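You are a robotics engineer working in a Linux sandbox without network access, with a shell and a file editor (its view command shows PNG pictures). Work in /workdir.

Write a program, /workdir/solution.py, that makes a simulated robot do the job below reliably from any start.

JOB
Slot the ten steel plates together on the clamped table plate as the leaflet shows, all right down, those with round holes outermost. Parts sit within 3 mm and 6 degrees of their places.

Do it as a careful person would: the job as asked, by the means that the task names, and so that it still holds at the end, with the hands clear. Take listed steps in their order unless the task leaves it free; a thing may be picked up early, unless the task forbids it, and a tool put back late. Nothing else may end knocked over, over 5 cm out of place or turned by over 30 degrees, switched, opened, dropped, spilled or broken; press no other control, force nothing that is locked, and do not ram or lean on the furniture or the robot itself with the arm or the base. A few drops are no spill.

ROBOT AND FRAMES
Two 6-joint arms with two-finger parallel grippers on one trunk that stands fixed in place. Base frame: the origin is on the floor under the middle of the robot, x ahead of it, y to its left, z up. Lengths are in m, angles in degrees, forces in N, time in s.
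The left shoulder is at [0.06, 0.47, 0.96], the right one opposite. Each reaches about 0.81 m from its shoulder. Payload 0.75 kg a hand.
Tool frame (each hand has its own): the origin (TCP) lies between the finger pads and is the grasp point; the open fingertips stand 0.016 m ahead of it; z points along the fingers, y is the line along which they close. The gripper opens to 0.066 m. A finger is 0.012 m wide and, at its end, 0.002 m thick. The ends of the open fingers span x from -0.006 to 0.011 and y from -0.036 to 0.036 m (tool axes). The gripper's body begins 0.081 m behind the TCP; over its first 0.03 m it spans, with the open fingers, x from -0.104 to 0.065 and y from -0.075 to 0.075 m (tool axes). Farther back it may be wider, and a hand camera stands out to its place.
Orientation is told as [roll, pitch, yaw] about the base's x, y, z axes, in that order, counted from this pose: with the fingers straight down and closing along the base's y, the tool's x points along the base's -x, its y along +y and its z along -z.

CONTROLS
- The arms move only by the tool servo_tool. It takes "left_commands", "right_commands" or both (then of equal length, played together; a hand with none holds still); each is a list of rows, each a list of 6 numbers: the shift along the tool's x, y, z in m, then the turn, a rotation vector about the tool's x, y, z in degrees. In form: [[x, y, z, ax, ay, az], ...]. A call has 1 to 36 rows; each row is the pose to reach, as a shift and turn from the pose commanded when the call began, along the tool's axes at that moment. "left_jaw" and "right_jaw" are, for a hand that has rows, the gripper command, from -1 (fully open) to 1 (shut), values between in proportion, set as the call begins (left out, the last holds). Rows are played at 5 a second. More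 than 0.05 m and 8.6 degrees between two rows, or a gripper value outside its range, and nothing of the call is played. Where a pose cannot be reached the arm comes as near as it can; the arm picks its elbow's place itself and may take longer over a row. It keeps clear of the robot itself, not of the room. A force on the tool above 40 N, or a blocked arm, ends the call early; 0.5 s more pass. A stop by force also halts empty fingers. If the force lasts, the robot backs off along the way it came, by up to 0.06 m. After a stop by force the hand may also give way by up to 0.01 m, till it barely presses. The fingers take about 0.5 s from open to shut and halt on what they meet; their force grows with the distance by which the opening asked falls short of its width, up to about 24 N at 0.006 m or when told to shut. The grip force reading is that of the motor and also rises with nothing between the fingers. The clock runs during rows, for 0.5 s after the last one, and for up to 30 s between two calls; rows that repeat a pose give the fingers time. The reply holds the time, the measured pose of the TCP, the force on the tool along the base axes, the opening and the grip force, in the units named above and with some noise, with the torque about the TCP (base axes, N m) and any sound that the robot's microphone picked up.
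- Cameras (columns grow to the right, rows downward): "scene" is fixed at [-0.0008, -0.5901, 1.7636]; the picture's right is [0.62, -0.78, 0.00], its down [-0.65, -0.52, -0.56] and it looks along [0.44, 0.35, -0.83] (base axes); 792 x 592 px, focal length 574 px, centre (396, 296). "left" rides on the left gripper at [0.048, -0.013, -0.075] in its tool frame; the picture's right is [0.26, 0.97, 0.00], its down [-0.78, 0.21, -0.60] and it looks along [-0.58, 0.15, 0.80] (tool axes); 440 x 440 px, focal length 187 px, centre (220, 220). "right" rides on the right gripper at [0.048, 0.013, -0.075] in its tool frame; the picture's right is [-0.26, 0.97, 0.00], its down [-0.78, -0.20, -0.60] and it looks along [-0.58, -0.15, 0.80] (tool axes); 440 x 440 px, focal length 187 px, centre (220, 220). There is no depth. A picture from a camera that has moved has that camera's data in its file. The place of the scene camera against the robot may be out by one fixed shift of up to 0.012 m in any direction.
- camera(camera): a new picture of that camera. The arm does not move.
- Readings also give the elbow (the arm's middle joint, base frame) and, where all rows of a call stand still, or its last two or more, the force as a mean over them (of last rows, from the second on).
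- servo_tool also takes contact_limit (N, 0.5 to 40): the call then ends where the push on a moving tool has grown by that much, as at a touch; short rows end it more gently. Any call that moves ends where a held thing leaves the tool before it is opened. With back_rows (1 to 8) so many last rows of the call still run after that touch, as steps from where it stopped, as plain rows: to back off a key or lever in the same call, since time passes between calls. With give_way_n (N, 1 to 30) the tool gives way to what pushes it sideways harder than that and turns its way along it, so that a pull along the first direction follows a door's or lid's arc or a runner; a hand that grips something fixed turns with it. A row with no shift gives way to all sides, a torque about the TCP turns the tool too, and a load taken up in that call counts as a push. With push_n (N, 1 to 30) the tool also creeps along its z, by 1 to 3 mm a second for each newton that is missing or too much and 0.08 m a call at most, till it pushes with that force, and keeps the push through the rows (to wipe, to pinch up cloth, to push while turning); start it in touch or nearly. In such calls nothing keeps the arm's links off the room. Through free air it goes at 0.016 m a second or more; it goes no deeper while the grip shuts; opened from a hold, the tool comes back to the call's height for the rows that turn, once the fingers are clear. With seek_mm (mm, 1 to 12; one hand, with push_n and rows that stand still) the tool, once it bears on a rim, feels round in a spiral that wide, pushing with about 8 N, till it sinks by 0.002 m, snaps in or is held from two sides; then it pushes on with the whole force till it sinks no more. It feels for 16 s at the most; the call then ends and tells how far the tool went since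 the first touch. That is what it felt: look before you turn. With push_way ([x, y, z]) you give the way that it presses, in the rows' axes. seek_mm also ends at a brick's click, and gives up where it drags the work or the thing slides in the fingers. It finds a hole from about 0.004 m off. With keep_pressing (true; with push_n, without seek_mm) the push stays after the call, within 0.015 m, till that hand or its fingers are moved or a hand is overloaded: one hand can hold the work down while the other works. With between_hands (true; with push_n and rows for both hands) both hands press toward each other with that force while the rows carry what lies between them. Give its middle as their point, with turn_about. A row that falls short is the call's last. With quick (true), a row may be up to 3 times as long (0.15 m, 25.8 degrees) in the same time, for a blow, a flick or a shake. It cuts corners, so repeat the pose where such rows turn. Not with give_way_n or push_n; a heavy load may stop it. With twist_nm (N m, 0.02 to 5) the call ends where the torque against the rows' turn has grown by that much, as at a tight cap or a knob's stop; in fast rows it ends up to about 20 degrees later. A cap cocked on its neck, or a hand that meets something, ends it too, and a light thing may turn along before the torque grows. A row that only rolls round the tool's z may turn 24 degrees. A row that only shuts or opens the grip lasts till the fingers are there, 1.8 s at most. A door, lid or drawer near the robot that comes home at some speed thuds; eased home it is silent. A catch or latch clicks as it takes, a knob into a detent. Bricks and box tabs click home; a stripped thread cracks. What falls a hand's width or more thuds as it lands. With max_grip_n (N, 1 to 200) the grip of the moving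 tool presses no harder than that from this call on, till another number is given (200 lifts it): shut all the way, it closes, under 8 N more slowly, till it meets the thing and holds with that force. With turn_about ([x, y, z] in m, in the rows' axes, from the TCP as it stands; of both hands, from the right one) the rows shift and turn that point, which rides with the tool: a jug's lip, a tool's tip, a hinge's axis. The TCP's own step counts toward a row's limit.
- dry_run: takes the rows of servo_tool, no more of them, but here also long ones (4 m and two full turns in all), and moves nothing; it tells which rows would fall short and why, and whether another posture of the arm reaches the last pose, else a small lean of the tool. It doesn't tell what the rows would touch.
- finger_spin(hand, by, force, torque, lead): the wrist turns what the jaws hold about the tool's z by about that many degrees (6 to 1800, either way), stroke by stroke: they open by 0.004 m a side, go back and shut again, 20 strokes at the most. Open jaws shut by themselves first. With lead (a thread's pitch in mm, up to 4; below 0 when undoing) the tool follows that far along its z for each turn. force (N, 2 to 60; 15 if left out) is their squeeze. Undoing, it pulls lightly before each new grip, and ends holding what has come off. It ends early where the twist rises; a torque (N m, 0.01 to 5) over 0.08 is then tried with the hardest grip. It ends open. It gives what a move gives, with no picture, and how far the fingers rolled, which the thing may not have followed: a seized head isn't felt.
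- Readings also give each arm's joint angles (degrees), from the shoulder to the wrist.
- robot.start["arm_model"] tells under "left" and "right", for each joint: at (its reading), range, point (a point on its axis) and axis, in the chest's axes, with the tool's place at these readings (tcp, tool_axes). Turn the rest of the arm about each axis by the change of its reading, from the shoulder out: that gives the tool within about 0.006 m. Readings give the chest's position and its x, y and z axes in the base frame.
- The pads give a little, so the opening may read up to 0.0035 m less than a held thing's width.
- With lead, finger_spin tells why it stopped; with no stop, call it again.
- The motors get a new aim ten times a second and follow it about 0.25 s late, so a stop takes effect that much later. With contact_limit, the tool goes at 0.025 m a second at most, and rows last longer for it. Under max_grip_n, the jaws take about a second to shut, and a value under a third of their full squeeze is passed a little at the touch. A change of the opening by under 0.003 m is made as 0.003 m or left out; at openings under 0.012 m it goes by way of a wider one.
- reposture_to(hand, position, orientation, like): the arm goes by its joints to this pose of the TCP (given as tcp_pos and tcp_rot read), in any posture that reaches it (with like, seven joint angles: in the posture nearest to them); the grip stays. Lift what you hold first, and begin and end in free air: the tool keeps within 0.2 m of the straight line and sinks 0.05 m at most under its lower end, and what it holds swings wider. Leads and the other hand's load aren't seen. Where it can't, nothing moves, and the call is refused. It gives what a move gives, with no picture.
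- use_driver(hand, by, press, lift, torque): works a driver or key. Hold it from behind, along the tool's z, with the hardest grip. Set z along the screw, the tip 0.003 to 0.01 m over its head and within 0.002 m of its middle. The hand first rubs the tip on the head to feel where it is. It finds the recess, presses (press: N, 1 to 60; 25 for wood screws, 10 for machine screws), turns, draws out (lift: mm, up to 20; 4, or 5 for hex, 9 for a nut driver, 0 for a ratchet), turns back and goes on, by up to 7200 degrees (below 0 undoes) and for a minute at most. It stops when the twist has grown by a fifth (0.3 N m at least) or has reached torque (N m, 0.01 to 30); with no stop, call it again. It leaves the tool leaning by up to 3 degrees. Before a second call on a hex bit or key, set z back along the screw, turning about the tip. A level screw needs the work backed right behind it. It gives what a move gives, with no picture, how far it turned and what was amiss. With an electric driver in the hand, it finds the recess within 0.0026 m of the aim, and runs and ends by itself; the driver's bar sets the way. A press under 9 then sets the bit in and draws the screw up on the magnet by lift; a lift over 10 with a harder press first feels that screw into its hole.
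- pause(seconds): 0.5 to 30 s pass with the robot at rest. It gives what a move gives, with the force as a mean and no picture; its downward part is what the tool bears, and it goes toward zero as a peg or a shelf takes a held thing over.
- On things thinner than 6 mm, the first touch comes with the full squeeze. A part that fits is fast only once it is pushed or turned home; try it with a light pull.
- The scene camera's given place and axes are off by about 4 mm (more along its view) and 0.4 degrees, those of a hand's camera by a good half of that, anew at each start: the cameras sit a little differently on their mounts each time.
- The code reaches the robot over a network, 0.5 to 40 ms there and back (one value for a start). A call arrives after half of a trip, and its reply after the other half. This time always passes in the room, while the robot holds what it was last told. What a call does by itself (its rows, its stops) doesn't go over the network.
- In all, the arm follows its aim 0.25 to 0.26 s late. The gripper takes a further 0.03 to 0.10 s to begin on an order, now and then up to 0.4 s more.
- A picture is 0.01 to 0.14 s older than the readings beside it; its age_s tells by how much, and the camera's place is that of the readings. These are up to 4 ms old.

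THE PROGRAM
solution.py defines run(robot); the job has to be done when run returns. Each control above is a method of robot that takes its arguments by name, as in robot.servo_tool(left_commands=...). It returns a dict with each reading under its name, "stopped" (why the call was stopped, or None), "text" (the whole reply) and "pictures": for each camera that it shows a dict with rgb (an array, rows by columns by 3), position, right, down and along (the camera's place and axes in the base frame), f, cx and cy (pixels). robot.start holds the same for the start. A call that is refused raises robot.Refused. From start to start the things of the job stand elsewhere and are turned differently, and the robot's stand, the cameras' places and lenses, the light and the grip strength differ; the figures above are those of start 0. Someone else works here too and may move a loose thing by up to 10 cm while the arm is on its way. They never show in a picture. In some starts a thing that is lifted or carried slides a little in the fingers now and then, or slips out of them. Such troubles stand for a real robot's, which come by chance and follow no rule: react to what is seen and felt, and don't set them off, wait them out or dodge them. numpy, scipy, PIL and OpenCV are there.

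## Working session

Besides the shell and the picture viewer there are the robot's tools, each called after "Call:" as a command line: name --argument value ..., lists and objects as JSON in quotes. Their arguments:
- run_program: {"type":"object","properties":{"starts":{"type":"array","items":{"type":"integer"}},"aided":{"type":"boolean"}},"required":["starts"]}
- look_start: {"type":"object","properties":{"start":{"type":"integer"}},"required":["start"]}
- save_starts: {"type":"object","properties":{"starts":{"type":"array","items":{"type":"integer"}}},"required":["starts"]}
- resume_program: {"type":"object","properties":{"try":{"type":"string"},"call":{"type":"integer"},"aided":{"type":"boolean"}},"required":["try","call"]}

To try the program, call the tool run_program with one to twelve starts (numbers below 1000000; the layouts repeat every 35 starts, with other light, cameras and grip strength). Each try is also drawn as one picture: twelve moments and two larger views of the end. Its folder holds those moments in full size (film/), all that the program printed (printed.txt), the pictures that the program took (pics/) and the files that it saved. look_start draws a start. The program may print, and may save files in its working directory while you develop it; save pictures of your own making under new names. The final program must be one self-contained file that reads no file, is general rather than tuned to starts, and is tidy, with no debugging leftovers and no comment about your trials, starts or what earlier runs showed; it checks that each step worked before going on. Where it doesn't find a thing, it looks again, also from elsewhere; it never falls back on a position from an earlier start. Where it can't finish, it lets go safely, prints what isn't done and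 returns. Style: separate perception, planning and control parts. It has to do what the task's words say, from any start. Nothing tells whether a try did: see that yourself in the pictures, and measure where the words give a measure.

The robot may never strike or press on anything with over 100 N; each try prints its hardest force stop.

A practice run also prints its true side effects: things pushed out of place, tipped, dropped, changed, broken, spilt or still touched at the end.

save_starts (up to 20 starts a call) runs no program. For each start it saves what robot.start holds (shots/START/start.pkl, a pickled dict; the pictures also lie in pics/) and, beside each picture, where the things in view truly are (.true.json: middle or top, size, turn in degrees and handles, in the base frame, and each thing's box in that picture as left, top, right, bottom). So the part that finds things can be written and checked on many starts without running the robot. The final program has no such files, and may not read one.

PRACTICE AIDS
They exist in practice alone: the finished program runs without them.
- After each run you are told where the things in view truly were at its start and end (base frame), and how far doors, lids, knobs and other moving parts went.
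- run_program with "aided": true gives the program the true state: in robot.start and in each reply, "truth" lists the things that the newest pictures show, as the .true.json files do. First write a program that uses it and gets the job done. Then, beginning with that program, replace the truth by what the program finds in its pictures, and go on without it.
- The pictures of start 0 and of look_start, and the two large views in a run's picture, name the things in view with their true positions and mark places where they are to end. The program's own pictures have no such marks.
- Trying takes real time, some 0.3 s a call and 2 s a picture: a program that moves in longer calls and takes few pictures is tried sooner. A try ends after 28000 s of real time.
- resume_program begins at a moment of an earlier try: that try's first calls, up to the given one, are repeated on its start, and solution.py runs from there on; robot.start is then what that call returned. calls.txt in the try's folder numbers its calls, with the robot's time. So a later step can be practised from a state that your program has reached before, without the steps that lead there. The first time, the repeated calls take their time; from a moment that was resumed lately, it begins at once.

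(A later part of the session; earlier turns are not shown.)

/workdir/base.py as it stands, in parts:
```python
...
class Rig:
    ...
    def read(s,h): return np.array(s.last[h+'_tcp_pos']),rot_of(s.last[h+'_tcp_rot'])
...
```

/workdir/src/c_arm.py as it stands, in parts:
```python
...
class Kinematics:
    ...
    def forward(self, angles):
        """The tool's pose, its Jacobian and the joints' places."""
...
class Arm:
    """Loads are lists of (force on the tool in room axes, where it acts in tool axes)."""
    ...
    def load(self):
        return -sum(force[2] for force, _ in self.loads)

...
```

```bash
cd /workdir && cat src/e_plan.py src/f_job.py
```

```text
# ======================================================================================
# Planning. A plate's x points to the side that the hand leans to
# ======================================================================================
UP = np.array([0.0, 0.0, 1.0])
GRIP_DEPTH, FORK = 0.004, 0.013


def skin(corners, step):
    """Points all over the surface of a convex solid."""
    points = []
    for a, b, c in corners[ConvexHull(corners).simplices]:
        count = int(max(np.linalg.norm(b - a), np.linalg.norm(c - a)) / step) + 1
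        points += [a + (b - a) * i / count + (c - a) * j / count for i in range(count + 1) for j in range(count + 1 - i)]
    points = np.array(points)
    return points[np.unique(np.round(points / step), axis=0, return_index=True)[1]]


FINGER_SKIN = skin(FINGER, 0.003)
BODY_SKIN = np.vstack([skin(piece, 0.008) for piece in GRIPPER_BODY])


def gripper_skin(tool, width):
    return apply(tool, np.vstack([(FINGER_SKIN + (0, width / 2, 0)) * (1, side, 1) for side in (-1, 1)] + [BODY_SKIN]))


def clearance(points, plates):
    """How far the points stay from the plates."""
    gaps = [np.abs(apply(inverse(plate.world), points) - (0, 0, HEIGHT / 2)) - (plate.length / 2, THICK / 2, HEIGHT / 2)
            for plate in plates]
    return min([np.linalg.norm(np.maximum(gap, 0), axis=1).min() for gap in gaps] + [1.0])


def facing(place, direction):
    """A plate's pose, turned round if need be so that its x points that way."""
    return place if place[:3, 0] @ direction > 0 else place @ turn('z', 180)


def grip_pose(offset, lean, depth=GRIP_DEPTH):
    """The tool on a plate's top edge, leaning in the plate's plane, its camera on the upper side."""
    return shift(offset, 0, HEIGHT - depth) @ turn('y', lean) @ FINGERS_DOWN


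def least_tilt(arm, tool_at, start=0, margin=0.0):
    """The least tilt at which the arm reaches tool_at(tilt)."""
    for tilt in range(start, 45):
        if arm.reaches(tool_at(tilt), margin):
            return tilt
    raise Trouble('a place is out of the %s arm\'s reach' % arm.hand)


def in_reach(arm, place, grip):
    """The tool's pose for a plate in this place, tilted toward the arm's shoulder as far as the reach calls for."""
    side = np.sign(apply(inverse(place), arm.kinematics.shoulder)[1])

    def tool_at(tilt):
        return place @ turn('x', -side * tilt) @ grip
    return tool_at(least_tilt(arm, tool_at))


def perched(seat, tilt, across, height):
    """A long plate tilted toward the seat's y, with the low edge of its tabs at this place over the slots."""
    return seat @ shift(0, across, height) @ turn('x', -tilt) @ shift(0, -THICK / 2, TAB_DEPTH)


def wedged(seat, tilt):
    """A tilted long plate with its tabs as deep in the slots as the tilt lets them."""
    sine, cosine = np.sin(tilt * DEG), np.cos(tilt * DEG)
    depth = min((SLOT_WIDTH - THICK * cosine) / max(sine, 1e-3), TAB_DEPTH)
    return perched(seat, tilt, SLOT_WIDTH / 2 - depth * sine, -depth * cosine)


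TAB_EDGES = np.array([(x, THICK / 2, -TAB_DEPTH) for x in (-TAB_AT, TAB_AT)])


def tab_edges(place, seat):
    """Where the low edges of a long plate's two tabs lie in the seat's frame."""
    return apply(inverse(seat) @ place, TAB_EDGES)


def fork_pose(seat, offset, lean, tilt, across):
    """Open fingers astride a seated plate, the tip on the seat's y side that far from the plate's middle."""
    tip = shift(offset - 0.016 * np.sin(lean * DEG), across, HEIGHT - 0.012)
    return seat @ tip @ turn('x', -tilt) @ turn('y', lean) @ FINGERS_DOWN @ shift(0, -FORK / 2, -0.016)


def watching(target, heading, pitch, distance):
    """A tool pose from which the hand's camera sees a point past the open fingers."""
    return pose(target) @ turn('z', heading) @ turn('y', -pitch) @ FINGERS_DOWN @ shift(-0.015, 0, -distance)


def watch_pose(arm, seat, tool, plate):
    """A near pose for this arm to see a plate's face from, all the way from the other hand's tool pose to its seat."""
    target = apply(seat, (-0.02, 0, HEIGHT / 2))
    normal = seat[:3, 1] * np.sign(seat[:3, 1] @ (target - arm.kinematics.shoulder))
    face = np.arctan2(normal[1], normal[0]) / DEG
    aside = np.sign(np.cross(normal, target - arm.kinematics.shoulder)[2])
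    busy = np.vstack([gripper_skin(tool, 0.03)[::3], apply(tool @ plate.local, plate.shape.points[::20])])
    busy = cKDTree(np.vstack([busy, busy - UP * 0.04, busy - UP * 0.08]))
    for distance in np.arange(0.13, 0.35, 0.02):
        for swerve, pitch in ((25, 40), (35, 35), (10, 45), (35, 45), (45, 45)):
            tool = watching(target, face + aside * swerve, pitch, distance)
            if arm.at_ease(tool) and busy.query(gripper_skin(tool, OPEN)[::3], distance_upper_bound=0.1)[0].min() > 0.04:
                return tool
    raise Trouble('no place for the %s hand to watch from' % arm.hand)


def rest_pose(arm):
    """In front of the arm's shoulder, out of the other hand's way."""
    return pose(arm.kinematics.shoulder + (0.34, -0.17 * arm.side, 0.04)) @ turn('z', -30 * arm.side) @ FINGERS_DOWN


# ======================================================================================
# Control: a hand at work on a plate, with the other hand's camera looking on
# ======================================================================================
class Hand:
    FRICTION = 0.35
    CARRY = 0.085

    def __init__(self, arm, sight):
        self.arm, self.sight = arm, sight
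        self.helper = None
        self.plate = None
        self.pads = np.eye(4)
        self.watching = False

    # ---- seeing -----------------------------------------------------------------------
    @property
    def place(self):
        return self.arm.tool @ self.plate.local

    def watch(self, seat):
        self.arm.swing(watch_pose(self.arm, seat, self.helper.arm.tool, self.helper.plate))
        self.watching = True

    def rest(self):
        self.arm.swing(rest_pose(self.arm))
        if self.arm.width < OPEN - 0.005:
            self.arm.set_jaw(OPEN)
        self.watching = False

    @property
    def eyes(self):
        return [self.arm] + [self.helper.arm] * self.helper.watching

    def see_held(self):
        """Measure how the plate lies in the fingers; it may have slid."""
        plate = self.plate
        pad = apply(inverse(plate.local), (0, 0, 0.005))
        for mm, degrees in (((2, 1.5, 2), (1.5, 1.5, 0.7)), ((8, 1.5, 6), (1.5, 10, 0.7))):
            before = plate.local
            if self.sight.look(self.eyes, plate, about(pad, spread(np.array(mm), np.array(degrees)))) > 0.4:
                return
            plate.local = before
        raise Trouble('the plate is not seen in the %s hand' % self.arm.hand)

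    def see_standing(self, plate, lean=4):
        return self.sight.look(self.eyes, plate, spread(np.array([1.5, 1.5, 3]), np.array([lean, 1.5, 1])))

    # ---- moving a held plate ----------------------------------------------------------
    def loads(self, support=0.0, slide_to=None):
        """The plate's weight, and the push and the friction of what it rests on."""
        plate = self.plate
        loads = [(-plate.shape.weight * UP, apply(plate.local, (0, 0, HEIGHT / 2)))]
        for foot in TAB_EDGES:
            way = np.zeros(3) if slide_to is None else (apply(slide_to, foot) - apply(self.place, foot)) * (1, 1, 0)
            drag = self.FRICTION * way / max(np.linalg.norm(way), 0.001)
            loads.append(((UP - drag) * support / 2, apply(plate.local, foot)))
        return loads

    def bring(self, *places, **options):
        self.arm.move(*[place @ inverse(self.plate.local) for place in places], **options)

    def press(self, place, support, speed=0.015, slide=False):
        self.bring(place, speed=speed, loads=self.loads(support, place if slide else None), free=False)

    def miss(self, place):
        """How far the plate's lower corners are from where they would be in this place: along, across, up."""
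        corners = [(x, 0, 0) for x in (-0.075, 0.075)]
        return np.abs(apply(inverse(place) @ self.place, corners) - corners).max(0)

    def align(self, place, tolerance, speed=0.04):
        self.bring(place, speed=speed, loads=self.loads())
        self.see_held()
        for _ in range(5):
            if (self.miss(place) < tolerance).all():
                break
            self.bring(place, speed=0.03)

    def carry(self, place):
        """Lift the plate out and carry it over the others to above this place."""
        arm, start, back = self.arm, self.place, inverse(self.plate.local)
        arm.move(in_reach(arm, shift(z=0.03) @ start, back), speed=0.04, loads=self.loads(), free=False)
        top = self.sight.table.world[2, 3] + self.CARRY
        arm.move(*[in_reach(arm, shift(z=top - p[2, 3]) @ p, back) for p in (start, place)], speed=0.12)
        self.helper.watch(place)
        self.see_held()
        self.pads = shift(0, apply(self.plate.local, apply(inverse(self.plate.local), (0, 0, 0.005)) * (1, 0, 1))[1], 0)

    # ---- taking and letting go --------------------------------------------------------
    def take(self, plate, grip):
        arm = self.arm

        def above(height):
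            return in_reach(arm, shift(z=height) @ plate.world, grip @ inverse(self.pads))

        if np.linalg.norm(difference(arm.tool, above(0.09))[3:]) > 45 * DEG:
            arm.swing(above(0.11))
        level = shift(z=max(above(0.09)[2, 3] - arm.tool[2, 3], 0))
        arm.move(in_reach(arm, level @ arm.tool @ inverse(grip), grip), above(0.09), above(0.04), speed=0.15, jaw=0.026)
        for height in (0.0, 0.0):
            if self.sight.look([arm], plate, spread(1.0, 0.5), steady=True) < 0.4:
                raise Trouble('the plate is not where it was')
            arm.move(above(height), speed=0.04)
        self.close_on(plate)

    def close_on(self, plate):
        self.arm.set_jaw(0)
        if not 0.002 < self.arm.width < 0.006:
            raise Trouble('the %s hand did not get hold of the plate' % self.arm.hand)
        self.sight.update_hands()
        plate.attach(self.sight.hands[self.arm])
        flat = self.pads @ turn('z', 0 if plate.local[1, 1] > 0 else 180)
        pad = apply(inverse(plate.local), (0, 0, 0.005)) * (1, 0, 1)
        swing = Rotation.align_vectors([flat[:3, 1]], [plate.local[:3, 1]])[0].as_matrix()
        plate.local = pose(apply(self.pads, (0, 0, 0.005)), swing @ plate.local[:3, :3]) @ pose(-pad)
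        self.plate = plate
        self.arm.loads = []

    def let_go(self, width=FORK, aside=0.0):
        self.sight.update_hands()
        self.plate.attach(None)
        self.plate = None
        self.arm.send([self.arm.command] * 2, jaw=width)
        self.arm.move(self.arm.tool @ shift(0, aside, 0), speed=0.02, loads=[], free=False)

    def withdraw(self, plate):
        grip = inverse(plate.world) @ self.arm.tool
        self.arm.move(in_reach(self.arm, shift(z=0.04) @ plate.world, grip), speed=0.04, jaw=0.022)

    # ---- long plates ------------------------------------------------------------------
    def tilt_for(self, seat):
        back = inverse(self.plate.local)
        return least_tilt(self.arm, lambda tilt: perched(seat, tilt, -0.002, 0.008) @ back, 15, DEG)

    def tabs_in(self, seat):
        edges = tab_edges(self.place, seat)
        return edges[:, 2].max() < -0.0012 and np.abs(edges[:, 1]).max() < 0.004

    def lower_into_slots(self, seat):
        tilt = self.tilt_for(seat)
        for _ in range(4):
            self.align(perched(seat, tilt, -0.001, 0.007), (0.001, 0.001, 0.003))
            self.press(perched(seat, tilt, -0.001, -0.001), 5)
            self.press(wedged(seat, tilt), 5, slide=True)
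            self.see_held()
            if self.tabs_in(seat):
                return
        raise Trouble('the tabs of a long plate did not go into their slots')

    def slide_into_slots(self, seat, stop, offset, lean):
        """Stand the plate on its tabs short of the seat, take it nearer its end and slide it home."""
        arm, plate = self.arm, self.plate
        tilt = self.tilt_for(stop)
        self.align(perched(stop, tilt, 0, 0.007), (0.002, 0.001, 0.003))
        self.press(perched(stop, tilt, 0, -0.001), 4.5)
        self.see_held()
        self.let_go(aside=(THICK - FORK) / 2)
        grip = grip_pose(offset, lean) @ inverse(self.pads)
        foot = tab_edges(plate.world, stop).mean(0)
        stop = stop @ shift(*foot[:2])
        tilt = least_tilt(arm, lambda tilt: perched(stop, tilt, 0, 0) @ grip, 10)
        arm.move(perched(stop, tilt, 0, 0) @ grip @ shift(0, (THICK - FORK) / 2, 0), speed=0.03, free=False)
        plate.local = perched(stop, tilt, 0, 0)
        self.see_standing(plate)
        self.close_on(plate)
        self.see_held()
        tilt = self.tilt_for(seat)
        for along, across in ((0.03, 0), (0.012, 0), (0, 0), (0, 0.001), (0, 0), (0.008, 0), (0, 0.001), (0, -0.001)):
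            self.press(perched(seat @ shift(along), tilt, across, -0.002 * (along == 0)), plate.shape.weight + 0.7, 0.02, True)
            self.see_held()
            if self.tabs_in(seat):
                return
        raise Trouble('the tabs of a long plate did not go into their slots')

    def stand_up(self, plate, seat, offset, lean):
        """With the open fingers astride it, push a plate that leans in its slots upright, so that it sinks in."""
        def fork(across):
            def tool_at(tilt):
                return fork_pose(seat, offset, lean, tilt, across) @ inverse(self.pads)
            return tool_at(least_tilt(self.arm, tool_at, 10))

        across = 0.003
        for _ in range(4):
            self.arm.move(fork(across), speed=0.015, free=False)
            plate.local = seat
            self.see_standing(plate)
            tilt = -difference(seat, plate.world)[3] / DEG
            if abs(tilt) < 3:
                break
            across -= 0.0005 * tilt
        self.withdraw(plate)

    # ---- short plates -----------------------------------------------------------------
    def slot_in(self, seat, others):
        """Lower a short plate over the long ones, as far as the fingers have room, and let it go."""
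        back = inverse(self.plate.local)
        height = next(h for h in np.arange(0, 0.03, 0.002)
                      if clearance(gripper_skin(shift(z=h) @ seat @ back, FORK), others) > 0.003)
        tops = self.sight.table.world[2, 3] + HEIGHT - seat[2, 3]
        for _ in range(4):
            self.align(shift(z=tops + 0.007) @ seat, (0.0008, 0.0008, 0.003))
            if tops > 0.03:
                self.align(shift(z=0.031) @ seat, (0.001, 0.0008, 0.003), 0.02)
            self.press(shift(z=height) @ seat, 2.5, 0.02)
            self.see_held()
            if self.miss(seat)[2] < height + 0.008:
                plate = self.plate
                self.let_go()
                self.withdraw(plate)
                plate.local = seat
                return
        raise Trouble('a short plate did not go down')
```

```bash
cd /workdir && cat exp_common.py exp6.py; cat dbg.py | head -60
```

```text
import pickle,time
np.set_printoptions(suppress=True,linewidth=200,precision=2)
LOG=open('log.txt','w')
def say(*a): print(*a,file=LOG,flush=True)
def fmt(d): return np.round(d*np.r_[[1000]*3,[1/DEG]*3],1)
def wdiff(a,b): return np.r_[b[:3,3]-a[:3,3],Rotation.from_matrix(b[:3,:3]@a[:3,:3].T).as_rotvec()]
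COUNT=[0]; SEAT=[]; DATA=[]
_look=Sight.look
def look(s,arms,plate=None,covariance=None,**kw):
    t0=time.time(); r=_look(s,arms,plate,covariance,**kw); n=COUNT[0]; COUNT[0]+=1
    txt='#%d '%n
    for a,v in zip(arms,s.last.views):
        h=s.hands[a]
        txt+=' %s surprise %s sup %.2f'%(a.hand[0],fmt(wdiff(h.expected,h.local)),support(v,[p for p in s.parts if p is not plate],s.parts))
        cv2.imwrite('f%03d_%s.png'%(n,a.hand),draw_fit(v,s.parts,s.parts)[...,::-1])
    if plate: txt+='\n      plate moved %s sup %s'%(fmt(difference(plate.expected,plate.local)),np.array([support(v,[plate],s.parts) for v in s.last.views]))+(' off %s tabs %s'%(fmt(difference(SEAT[0],plate.world)),(tab_edges(plate.world,SEAT[0])[:,1:]*1000).round(1).tolist()) if SEAT else '')
    say(txt,'t %.1f'%(time.time()-t0)); return r
Sight.look=look
_move=Arm.move
def move(a,*T,**kw):
    _move(a,*T,**kw); say('   go',a.hand[0],fmt(wdiff(T[-1],a.tool)),'q',np.degrees(a.angles).round(0),'F',a.reply[a.hand+'_wrist_force'],'w',a.width)
Arm.move=move
_track=Arm.track
def track(a,path,loads,**kw):
    q0=a.angles; way=_track(a,path,loads,**kw); q=a.angles
    DATA.append(dict(hand=a.hand,q0=q0,q=q,goal=path[-1],cmd=a.kinematics.solve(a.command,q)[0],way=way,loads=loads,path=path,bias=a.lag_bias.copy(),F=a.reply[a.hand+'_wrist_force']))
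    pickle.dump(DATA,open('data.pkl','wb')); return way
Arm.track=track
def traced(cls,name):
    f=getattr(cls,name)
    def g(*a,**k): say('>',name); return f(*a,**k)
    setattr(cls,name,g)
for n in 'take carry close_on let_go withdraw lower_into_slots slide_into_slots stand_up slot_in press align watch'.split(): traced(Hand,n)
def stub(s):
    s.table=Frame(pose((0.58,0.005,0.754)),shape=TABLE_SHAPE)
    s.plates=[Plate(pose((x,0.31,0.748))@turn('z',90),LONG,bool(h)) for x,h in zip((0.502,0.554,0.606,0.658),(0,1,1,0))]
    s.plates+=[Plate(pose((0.58,-0.185-0.046*k,0.748))@turn('z',180),SHORT,k in (2,4)) for k in range(6)]
def tell(robot,plate):
    r=robot.camera(camera='scene'); c=apply(plate.world,(0,0,0.022 if plate.length==LONG else 0.025))
    T=[t for t in r.get('truth') or [] if t['name'][:4] in('long','shor')]
    if T:
        t=min(T,key=lambda t:np.linalg.norm(t['centre']-c)); say('   TRUTH',t['name'],t['centre'],t['yaw'],t['tilt'],t['foot_top_z'],'mine',c*1000,'tilt %.1f'%(np.arccos(plate.world[2,2])/DEG))
def run(robot):
    L,R=Arm(robot,'left'),Arm(robot,'right'); S=Sight(robot,[L,R]); stub(S)
    HL,HR=Hand(L,S),Hand(R,S); HL.helper,HR.helper=HR,HL
    seats=[S.table.world@shift(x)@turn('z',90) for x in LONG_SEATS]
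    HL.rest(); HR.rest()
    for p,k,offset,lean in ((S.plates[0],2,0.02,32),(S.plates[3],1,0.02,30),(S.plates[2],3,0.02,32),(S.plates[1],0,0.0,30)):
        seat=seats[k]; SEAT[:]=[seat]
        say('=== plate',p.world[:3,3],'to',seat[:3,3])
        g=grip_pose(offset,lean)
        stop=seat@shift(0.06 if k==3 else 0)
        HL.take(p,g); HL.carry(stop); tell(robot,p)
        if k==3: offset=0.08; HL.slide_into_slots(seat,stop,offset,lean)
        else: HL.lower_into_slots(seat)
        tell(robot,p)
        HL.let_go(aside=(THICK-FORK)/2); HL.stand_up(p,seat,offset,lean); HL.see_standing(p); tell(robot,p)
        HR.rest()
    seats=[S.table.world@shift(0,y)@turn('z',180) for y in SHORT_SEATS]
    station=S.table.world@shift(0,-0.005,0.025)@turn('z',180)
    L.move(in_reach(L,shift(z=0.1)@L.tool@inverse(g),g)); HL.rest()
    for p,k,lean in ((S.plates[4],3,40),(S.plates[5],4,40),(S.plates[7],2,32),(S.plates[9],1,26),(S.plates[6],5,40),(S.plates[8],0,26)):
        say('=== plate',p.world[:3,3],'to',k)
        g=grip_pose(0.046,lean); others=[o for o in S.plates if o is not p]
        for H,seat in ([(HR,station),(HL,seats[k])] if k>2 else [(HR,seats[k])]):
            SEAT[:]=[seat]
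            H.take(p,g); H.carry(seat); H.slot_in(seat,others); H.see_standing(p); tell(robot,p)
            H.helper.rest()
            H.arm.move(in_reach(H.arm,shift(z=0.11)@seat,g),speed=0.12)
            if k>2: H.rest()
def draw_fit(view, parts, solids, scale=2, lift=0.7):
    im=cv2.resize((255*(view.rgb/255.)**lift).astype(np.uint8),None,fx=scale,fy=scale,interpolation=cv2.INTER_CUBIC)
    cs,_=cv2.findContours(cv2.resize(view.hidden,None,fx=scale,fy=scale,interpolation=0),cv2.RETR_LIST,cv2.CHAIN_APPROX_SIMPLE)
    cv2.drawContours(im,cs,-1,(0,150,255),1)
    for p in parts:
        o=Outline(view,p,solids)
        if not len(o): continue
        px=o.drawn()[1]; s=o.support()
        for (u,v),w in zip((px+0.5)*scale,s):
            u=int(u);v=int(v); im[v:v+1+(scale>2),u:u+1+(scale>2)]=(0,255,0) if w>0.35 else (255,0,0)
    return im
```

View /workdir/start0/pics/000_scene.png

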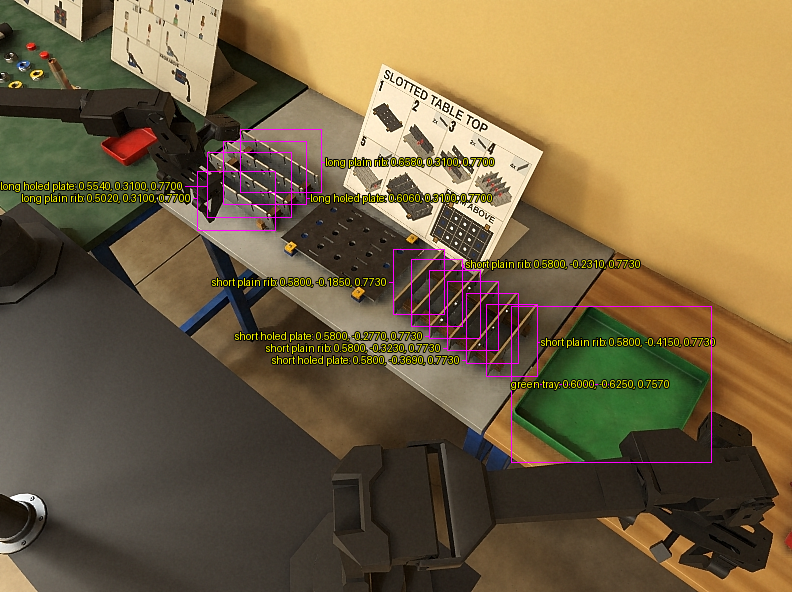

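```bash
cd /workdir && ls runs; cat an6.py; cat exp7.py; cat runs/009*/log.txt | head -80; cat runs/009*/printed.txt
```

```text
002_start1
004_start2
005_start2
006_start2
006_start3
006_start4
007_start2
008_start2
009_start2
010_start2
010_start5
010_start6
import pickle,sys,numpy as np
np.set_printoptions(suppress=True,linewidth=220,precision=2)
g=np.degrees
for s in (2,5,6):
    D=pickle.load(open('runs/010_start%d/cal.pkl'%s,'rb'))
    for tag in ('free0','load0','free1','load1','free2','load2','right0'):
        E=[d for d in D if d['tag']==tag and not d['stopped']]
        mv=np.array([g(d['q']-d['q0']) for d in E]); want=np.array([g(d['goal']-d['q0']) for d in E]); lag=np.array([g(d['q']-d['cmd']) for d in E])
        txt='%d %-6s q2 %2.0f|'%(s,tag,g(E[0]['q'][1]))
        for j in range(6):
            f=lag[mv[:,j]>0.35,j]; b=lag[mv[:,j]<-0.35,j]
            txt+=' %5.2f %5.2f |'%(np.median(f) if len(f) else np.nan,np.median(b) if len(b) else np.nan)
        st=lag[(want[:,1]<-0.4)&(mv[:,1]>-0.35),1]
        print(txt,'up',np.sort(lag[mv[:,1]<-0.35,1]).round(1),'stuck',np.sort(st).round(1))
def run(robot):
    L,R=Arm(robot,'left'),Arm(robot,'right'); S=Sight(robot,[L,R]); stub(S)
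    HL,HR=Hand(L,S),Hand(R,S); HL.helper,HR.helper=HR,HL
    rng=np.random.default_rng(1); out=[]
    def rec(a,tag,**kw):
        q=a.angles; out.append(dict(tag=tag,hand=a.hand,q=q,cmd=a.kinematics.solve(a.command,q)[0],loads=a.loads,F=a.reply[a.hand+'_wrist_force'],M=a.reply[a.hand+'_moment'],stopped=a.reply['stopped'],**kw)); pickle.dump(out,open('cal.pkl','wb'))
    def wiggle(a,T,n,tag,band=False):
        try: a.move(T,speed=0.15)
        except Trouble as e: say(e)
        c=a.angles; 
        for i in range(n):
            q0=a.angles; g=c+rng.uniform(-1,1,6)*np.array([1.5,1.5,2.5,4,4,4])*DEG
            try: _track(a,[q0+(g-q0)*(k+1)/4 for k in range(4)],a.loads)
            except Trouble as e: say(e)
            rec(a,tag,q0=q0,goal=g)
        if band:
            q0=a.angles; mid=q0-a.lags(q0,a.loads).mean(0)
            for ds,de in ((0,0),(0.7,0),(-0.7,0),(0,0),(0,0.3),(0,-0.3),(0,0)):
                a.send([a.kinematics.forward(mid+np.array([0,ds,de,0,0,0])*DEG)[0]]*3); rec(a,tag+'band',q0=q0,goal=q0)
    seats=[S.table.world@shift(x)@turn('z',90) for x in LONG_SEATS]
    HL.rest(); HR.rest(); p=S.plates[0]; g=grip_pose(0.02,32); home=p.world
    L.swing(shift(z=0.12)@home@g)
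    poses=[shift(z=0.12)@home@g,shift(z=0.09)@seats[0]@g,in_reach(L,shift(z=0.07)@seats[2]@turn('x',-22),g)]
    for k,T in enumerate(poses): wiggle(L,T,14,'free%d'%k,k==2)
    HL.take(p,g); L.move(shift(z=0.03)@L.tool,loads=HL.loads()[:1],speed=0.04,free=False); L.move(shift(z=0.08)@L.tool)
    for k,T in enumerate(poses): wiggle(L,T,14,'load%d'%k,k==2)
    gs=grip_pose(0.046,36)
    T=pose((0.58,-0.23,0.86))@turn('z',180)@gs; R.swing(T); wiggle(R,T,14,'right0')
=== plate [0.5  0.31 0.75] to [0.6  0.01 0.75]
> take
   go l [-0.9 -1.  -0.1 -0.1  0.1  0.1] q [ 5. 31. 97. 39. 57. 71.] F [3.6, -0.2, 2.7] w 0.0261
#0  l surprise [-0.5  2.7 -2.9 -0.8 -0.3  1.4] sup 0.67
      plate moved [-0.   3.8 -0.1  4.4 -0.  -0. ] sup [0.81] off [305.  106.8  -6.1   4.4  -0.   -0. ] tabs [[109.2, -12.0], [109.2, -11.9]] t 1.8
   go l [-1.9  0.1 -2.5 -0.   0.4 -0.1] q [ 5. 38. 92. 38. 59. 72.] F [-10.6, 1.1, 2.6] w 0.0261
#1  l surprise [-0.1  0.   0.1  0.  -0.   0.1] sup 0.70
      plate moved [ 0.   6.1 -0.   7.1 -0.  -0. ] sup [0.81] off [305.  112.9  -5.7  11.5  -0.1  -0.1] tabs [[116.1, -11.2], [116.0, -11.1]] t 1.4
   go l [-1.   0.6 -0.5  0.2  0.1 -0.1] q [ 5. 41. 86. 35. 67. 78.] F [-11.1, 0.6, 1.5] w 0.0261
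> close_on
> carry
   go l [-0.6 -2.6  1.1 -1.   0.6  0.4] q [ 5. 38. 85. 35. 70. 81.] F [-1.5, 1.4, -9.6] w 0.0038
   go l [-0.1 -1.8  1.8 -1.1  0.3  0.1] q [ 36.  58.  37.  21.  53. 111.] F [-19.9, 14.7, -5.4] w 0.0038
> watch
#2  l surprise [ 0.5 -0.   1.5 -0.9  0.5 -0.3] sup 0.65 r surprise [ 1.8 -9.   1.2  1.9  1.7 -1.5] sup 0.68
      plate moved [ 3.8 -1.7 -2.4  0.1 -3.8 -0.1] sup [0.62 0.6 ] off [  0.3  -2.1  87.1 -19.2  -1.8   0.7] tabs [[-3.1, 79.3], [-1.4, 82.2]] t 2.6
   TRUTH long plain rib [0.6, 0.004, 0.862] -89.0 19 [0.831, 0.892] mine [599.91   4.6  861.82] tilt 19.3
> lower_into_slots
> align
   go l [ 2.  -4.1  4.6 -2.1  0.3  0.9] q [ 34.  64.  39.  29.  46. 104.] F [-15.0, 9.7, -2.1] w 0.0038
#3  l surprise [ 0.5  0.   0.2 -0.1  0.1  0.1] sup 0.68 r surprise [ 0.3  0.5 -0.5  0.1 -0.1  0.1] sup 0.69
      plate moved [-0.   0.2 -0.1  0.2 -0.2  0. ] sup [0.67 0.67] off [ -5.5  -3.6  18.7 -16.5   1.8   1.3] tabs [[-4.3, 14.1], [-2.4, 10.6]] t 2.6
   go l [-3.4 -2.6 -2.8 -0.3  0.9 -0.2] q [ 35.  64.  40.  28.  47. 104.] F [8.2, -6.7, -9.2] w 0.0038
   go l [-0.5  0.2 -5.1 -0.1  0.4  0.2] q [ 34.  64.  40.  28.  46. 104.] F [23.7, -16.7, -10.3] w 0.0038
   go l [-0.3 -1.  -3.6 -0.2  0.2  0.4] q [ 35.  64.  40.  28.  46. 104.] F [2.5, -1.5, -12.0] w 0.0038
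   go l [ 0.6 -1.3 -1.  -0.1  0.   0.1] q [ 35.  64.  39.  28.  47. 104.] F [10.6, -7.3, -12.0] w 0.0038
   go l [-1.9 -1.9 -3.5 -1.1  1.1  0.2] q [ 34.  64.  40.  30.  47. 103.] F [28.4, -18.8, -12.3] w 0.0038
> press
   go l [-1.  -1.  -0.8  0.9 -0.3 -0.2] q [ 35.  65.  39.  27.  47. 104.] F [-11.8, 8.5, 5.9] w 0.0038
> press
   go l [-2.4  0.5  1.5  0.4  0.1 -0.5] q [ 35.  63.  42.  29.  46. 103.] F [23.2, -13.6, -7.2] w 0.0038
#4  l surprise [ 0.6 -0.1  0.5 -0.2  0.2 -0. ] sup 0.65 r surprise [-0.1  0.1 -0.1  0.  -0.   0. ] sup 0.70
      plate moved [-0.5 -1.2  0.  -1.4  0.5  0.4] sup [0.76 0.78] off [ -0.1   2.4   5.3 -18.1   0.4  -0.2] tabs [[2.7, -0.7], [2.1, -1.3]] t 2.5
> align
   go l [ 0.1 -0.1 -0.8 -0.3  0.2  0.2] q [ 34.  65.  36.  27.  50. 106.] F [-21.1, 13.6, -2.0] w 0.0038
#5  l surprise [-0.2 -0.2 -0.3 -0.   0.  -0. ] sup 0.68 r surprise [-0.   0.1 -0.  -0.  -0.  -0. ] sup 0.69
      plate moved [ 0.1  1.  -0.   1.2  0.  -0.3] sup [0.71 0.74] off [ -0.4   0.   12.  -15.5   0.3  -0.1] tabs [[0.4, 5.9], [0.3, 5.4]] t 2.8
Traceback (most recent call last):
  File "solution.py", line 1168, in run
    else: HL.lower_into_slots(seat)
          ~~~~~~~~~~~~~~~~~~~^^^^^^
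  File "solution.py", line 1144, in g
    def g(*a,**k): say('>',name); return f(*a,**k)
                                         ~^^^^^^^^
  File "solution.py", line 1031, in lower_into_slots
    self.align(perched(seat, tilt, -0.001, 0.007), (0.001, 0.001, 0.003))
    ~~~~~~~~~~^^^^^^^^^^^^^^^^^^^^^^^^^^^^^^^^^^^^^^^^^^^^^^^^^^^^^^^^^^^
  File "solution.py", line 1144, in g
    def g(*a,**k): say('>',name); return f(*a,**k)
                                         ~^^^^^^^^
  File "solution.py", line 966, in align
    self.bring(place, speed=0.03)
    ~~~~~~~~~~^^^^^^^^^^^^^^^^^^^
  File "solution.py", line 950, in bring
    self.arm.move(*[place @ inverse(self.plate.local) for place in places], **options)
    ~~~~~~~~~~~~~^^^^^^^^^^^^^^^^^^^^^^^^^^^^^^^^^^^^^^^^^^^^^^^^^^^^^^^^^^^^^^^^^^^^^
  File "solution.py", line 1134, in move
    _move(a,*T,**kw); say('   go',a.hand[0],fmt(wdiff(T[-1],a.tool)),'q',np.degrees(a.angles).round(0),'F',a.reply[a.hand+'_wrist_force'],'w',a.width)
    ~~~~~^^^^^^^^^^^
  File "solution.py", line 702, in move
    way = self.track(path, self.loads if loads is None else loads, **options)
  File "solution.py", line 1138, in track
    q0=a.angles; way=_track(a,path,loads,**kw); q=a.angles
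                     ~~~~~~^^^^^^^^^^^^^^^^^^^
  File "solution.py", line 680, in track
    self.send(commands + commands[-1:] * 2, **options)
    ~~~~~~~~~^^^^^^^^^^^^^^^^^^^^^^^^^^^^^^^^^^^^^^^^^
  File "solution.py", line 661, in send
    raise Trouble('the %s arm was stopped: %s' % (self.hand, self.reply['stopped']))
<run_path>.Trouble: the left arm was stopped: stopped in row 3 (left hand): the force on the tool passed its limit at 40 N (the readings are from after the stop); the commanded pose is now the measured one
```

```bash
cd /workdir && cat util.py | head -40; cat > fit1.py <<'E'
exec(open('src/a_head.py').read()); exec(open('src/c_arm.py').read())
import pickle
np.set_printoptions(suppress=True,linewidth=220,precision=3)
class Rb: pass
rows=[]
for s in (2,5,6):
    r=Rb(); r.start=pickle.load(open('shots/%d/start.pkl'%s,'rb'))
    A={h:Arm(r,h) for h in('left','right')}
    if s==2: k=A['left'].kinematics; print(k.links,k.wrist,np.degrees(k.zeros),np.degrees(k.limits).tolist(),k.shoulder)
    for d in pickle.load(open('runs/010_start%d/cal.pkl'%s,'rb')):
        if d['stopped'] or 'band' in d['tag']: continue
        k=A[d['hand']].kinematics
        tool,J,P=k.forward(d['q'])
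        def lever(p): return -np.cross(J[3:].T,p-P)[:,2]
        W=sum((np.r_[f,np.cross(tool[:3,:3]@p,f)] for f,p in d['loads']),np.zeros(6))@J
        rows.append(dict(s=s,tag=d['tag'],el=lever(P[2]),wr=lever(P[4]),tc=lever(tool[:3,3]),side=lever(tool[:3,3]+tool[:3,0]*0.1)-lever(tool[:3,3]),W=W,mv=np.degrees(d['q']-d['q0']),want=np.degrees(d['goal']-d['q0']),lag=np.degrees(d['q']-d['cmd']),q=np.degrees(d['q']),F=d['F']))
pickle.dump(rows,open('v/rows.pkl','wb'))
for j in range(6):
    for sg in (1,-1):
        for tag in ('free0','free1','free2','right0','load0','load1','load2'):
            E=[r for r in rows if r['tag']==tag and r['mv'][j]*sg>0.35]
            if E and j in(1,2,3,4): print(j,sg,tag,len(E),'el %.3f wr %.3f tc %.3f W %.2f'%tuple(np.mean([r[n][j] for r in E]) for n in('el','wr','tc','W')),'lag',np.array([np.median([r['lag'][j] for r in E if r['s']==s]) for s in(2,5,6)]),'sd %.2f'%np.std([r['lag'][j] for r in E]))
E
python3 fit1.py 2>&1 | grep -v Warn
```

```text
import pickle,json,os,numpy as np,cv2
def load(s): return pickle.load(open(f'/workdir/shots/{s}/start.pkl','rb'))
def ray(p,u,v): return np.array(p['along'])+np.array(p['right'])*(u-p['cx'])/p['f']+np.array(p['down'])*(v-p['cy'])/p['f']
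def hit(p,u,v,z):
    r=ray(p,u,v); o=np.array(p['position']); return o+r*(z-o[2])/r[2]
def proj(p,X):
    d=np.asarray(X,float)-np.array(p['position']); z=d@np.array(p['along'])
    return np.stack([p['cx']+p['f']*(d@np.array(p['right']))/z,p['cy']+p['f']*(d@np.array(p['down']))/z],-1)
def ortho(p,z,x0,x1,y0,y1,res):
    xs=np.arange(x1,x0,-res); ys=np.arange(y1,y0,-res)
    X,Y=np.meshgrid(xs,ys,indexing='ij')
    uv=proj(p,np.stack([X,Y,np.full_like(X,z)],-1)).astype(np.float32)-0.5
    return cv2.remap(p['rgb'],uv[...,0],uv[...,1],cv2.INTER_CUBIC)
  return _methods._mean(a, axis=axis, dtype=dtype,
  ret = ret.dtype.type(ret / rcount)
[0.306 0.3  ] [-0.  -0.  -0.2] [-11.226  11.237] [[-175.0, 175.0], [-104.0, 70.0], [2.0, 178.0], [-175.0, 175.0], [-105.00000000000001, 126.0], [-175.0, 175.0]] [0.06 0.47 0.96]
1 1 free0 21 el 0.176 wr 0.445 tc 0.455 W 0.00 lag [0.369 0.305 0.291] sd 0.11
1 1 free1 18 el 0.266 wr 0.560 tc 0.620 W 0.00 lag [0.605 0.417 0.551] sd 0.18
1 1 free2 18 el 0.283 wr 0.576 tc 0.686 W 0.00 lag [0.499 0.603 0.495] sd 0.18
1 1 right0 20 el 0.172 wr 0.431 tc 0.524 W 0.00 lag [0.253 0.341 0.177] sd 0.13
1 1 load0 17 el 0.176 wr 0.448 tc 0.462 W 1.88 lag [0.78  0.695 0.66 ] sd 0.11
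1 1 load1 13 el 0.268 wr 0.565 tc 0.628 W 2.59 lag [1.048 1.059 1.067] sd 0.21
1 1 load2 7 el 0.284 wr 0.579 tc 0.690 W 2.86 lag [1.105 0.957 1.279] sd 0.18
1 -1 free0 18 el 0.169 wr 0.439 tc 0.442 W 0.00 lag [2.185 2.403 2.176] sd 0.14
1 -1 free1 18 el 0.262 wr 0.558 tc 0.630 W 0.00 lag [2.812 3.248 2.96 ] sd 0.28
1 -1 free2 21 el 0.279 wr 0.574 tc 0.690 W 0.00 lag [2.895 3.243 2.972] sd 0.24
1 -1 right0 15 el 0.166 wr 0.430 tc 0.531 W 0.00 lag [2.349 2.564 2.304] sd 0.13
1 -1 load0 17 el 0.171 wr 0.445 tc 0.453 W 1.84 lag [2.887 3.144 3.012] sd 0.13
1 -1 load1 21 el 0.266 wr 0.562 tc 0.625 W 2.57 lag [3.943 4.041 3.982] sd 0.16
1 -1 load2 1 el 0.281 wr 0.577 tc 0.698 W 2.89 lag [  nan 4.754   nan] sd 0.00
2 1 free0 20 el 0.000 wr 0.269 tc 0.273 W 0.00 lag [ 0.031  0.218 -0.008] sd 0.26
2 1 free1 25 el 0.000 wr 0.294 tc 0.355 W 0.00 lag [ 0.195 -0.217 -0.025] sd 0.36
2 1 free2 24 el 0.000 wr 0.293 tc 0.405 W 0.00 lag [0.205 0.002 0.101] sd 0.36
2 1 right0 16 el 0.000 wr 0.258 tc 0.354 W 0.00 lag [-0.01   0.14   0.043] sd 0.13
2 1 load0 24 el 0.000 wr 0.271 tc 0.283 W 1.15 lag [0.102 0.15  0.039] sd 0.14
2 1 load1 21 el 0.000 wr 0.296 tc 0.359 W 1.50 lag [ 0.223  0.303 -0.06 ] sd 0.39
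2 1 load2 17 el 0.000 wr 0.294 tc 0.399 W 1.68 lag [0.497 0.319 0.023] sd 0.49
2 -1 free0 21 el 0.000 wr 0.270 tc 0.280 W 0.00 lag [0.805 0.626 0.822] sd 0.17
2 -1 free1 16 el 0.000 wr 0.296 tc 0.371 W 0.00 lag [0.603 0.1   0.331] sd 0.50
2 -1 free2 16 el 0.000 wr 0.296 tc 0.414 W 0.00 lag [1.068 0.166 0.815] sd 0.43
2 -1 right0 24 el 0.000 wr 0.261 tc 0.357 W 0.00 lag [0.797 0.761 0.873] sd 0.18
2 -1 load0 17 el 0.000 wr 0.276 tc 0.287 W 1.17 lag [1.096 0.787 0.73 ] sd 0.24
2 -1 load1 18 el 0.000 wr 0.297 tc 0.359 W 1.50 lag [1.029 0.876 0.686] sd 0.39
2 -1 load2 19 el 0.000 wr 0.296 tc 0.414 W 1.75 lag [1.22  0.966 0.849] sd 0.35
3 1 free0 25 el -0.000 wr 0.000 tc -0.098 W 0.00 lag [-0.333 -0.338 -0.342] sd 0.15
3 1 free1 15 el -0.000 wr -0.000 tc -0.087 W 0.00 lag [-0.192 -0.357 -0.43 ] sd 0.18
3 1 free2 17 el -0.000 wr -0.000 tc -0.051 W 0.00 lag [-0.043 -0.171 -0.061] sd 0.23
3 1 right0 21 el -0.000 wr 0.000 tc 0.054 W 0.00 lag [-0.037  0.002  0.044] sd 0.26
3 1 load0 15 el -0.000 wr 0.000 tc -0.100 W -0.48 lag [-0.767 -0.795 -0.919] sd 0.12
3 1 load1 18 el -0.000 wr -0.000 tc -0.092 W -0.44 lag [-0.592 -0.763 -0.798] sd 0.13
3 1 load2 14 el -0.000 wr -0.000 tc -0.052 W -0.26 lag [-0.584 -0.429 -0.379] sd 0.21
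3 -1 free0 15 el -0.000 wr 0.000 tc -0.092 W 0.00 lag [ 0.066  0.062 -0.053] sd 0.15
3 -1 free1 24 el -0.000 wr -0.000 tc -0.077 W 0.00 lag [-0.072 -0.142 -0.061] sd 0.17
3 -1 free2 22 el -0.000 wr -0.000 tc -0.046 W 0.00 lag [ 0.138 -0.19   0.039] sd 0.19
3 -1 right0 18 el -0.000 wr 0.000 tc 0.060 W 0.00 lag [ 0.043  0.335 -0.033] sd 0.24
3 -1 load0 25 el -0.000 wr -0.000 tc -0.090 W -0.43 lag [-0.334 -0.365 -0.373] sd 0.14
3 -1 load1 21 el -0.000 wr -0.000 tc -0.081 W -0.39 lag [-0.38  -0.226 -0.322] sd 0.14
3 -1 load2 21 el -0.000 wr -0.000 tc -0.040 W -0.20 lag [-0.211 -0.253  0.119] sd 0.25
4 1 free0 20 el -0.222 wr 0.000 tc -0.025 W 0.00 lag [-0.385 -0.433 -0.284] sd 0.24
4 1 free1 15 el -0.254 wr 0.000 tc 0.045 W 0.00 lag [ 0.054 -0.03  -0.182] sd 0.24
4 1 free2 25 el -0.275 wr 0.000 tc 0.100 W 0.00 lag [-0.179 -0.122 -0.104] sd 0.26
4 1 right0 24 el -0.212 wr 0.000 tc 0.055 W 0.00 lag [-0.193 -0.264 -0.384] sd 0.16
4 1 load0 22 el -0.222 wr 0.000 tc -0.019 W -0.09 lag [-0.402 -0.412 -0.023] sd 0.23
4 1 load1 22 el -0.258 wr 0.000 tc 0.043 W 0.21 lag [-0.141  0.025 -0.25 ] sd 0.29
4 1 load2 14 el -0.276 wr 0.000 tc 0.096 W 0.45 lag [-0.002  0.353  0.374] sd 0.29
4 -1 free0 18 el -0.214 wr 0.000 tc -0.018 W 0.00 lag [0.222 0.23  0.163] sd 0.18
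4 -1 free1 25 el -0.262 wr 0.000 tc 0.055 W 0.00 lag [0.194 0.337 0.281] sd 0.24
4 -1 free2 16 el -0.275 wr 0.000 tc 0.110 W 0.00 lag [0.042 0.661 0.367] sd 0.32
4 -1 right0 18 el -0.213 wr 0.000 tc 0.065 W 0.00 lag [0.211 0.193 0.355] sd 0.20
4 -1 load0 13 el -0.228 wr 0.000 tc -0.009 W -0.04 lag [0.268 0.047 0.245] sd 0.15
4 -1 load1 15 el -0.261 wr 0.000 tc 0.056 W 0.27 lag [0.462 0.349 0.596] sd 0.21
4 -1 load2 21 el -0.281 wr 0.000 tc 0.108 W 0.50 lag [0.366 0.351 0.801] sd 0.28
```

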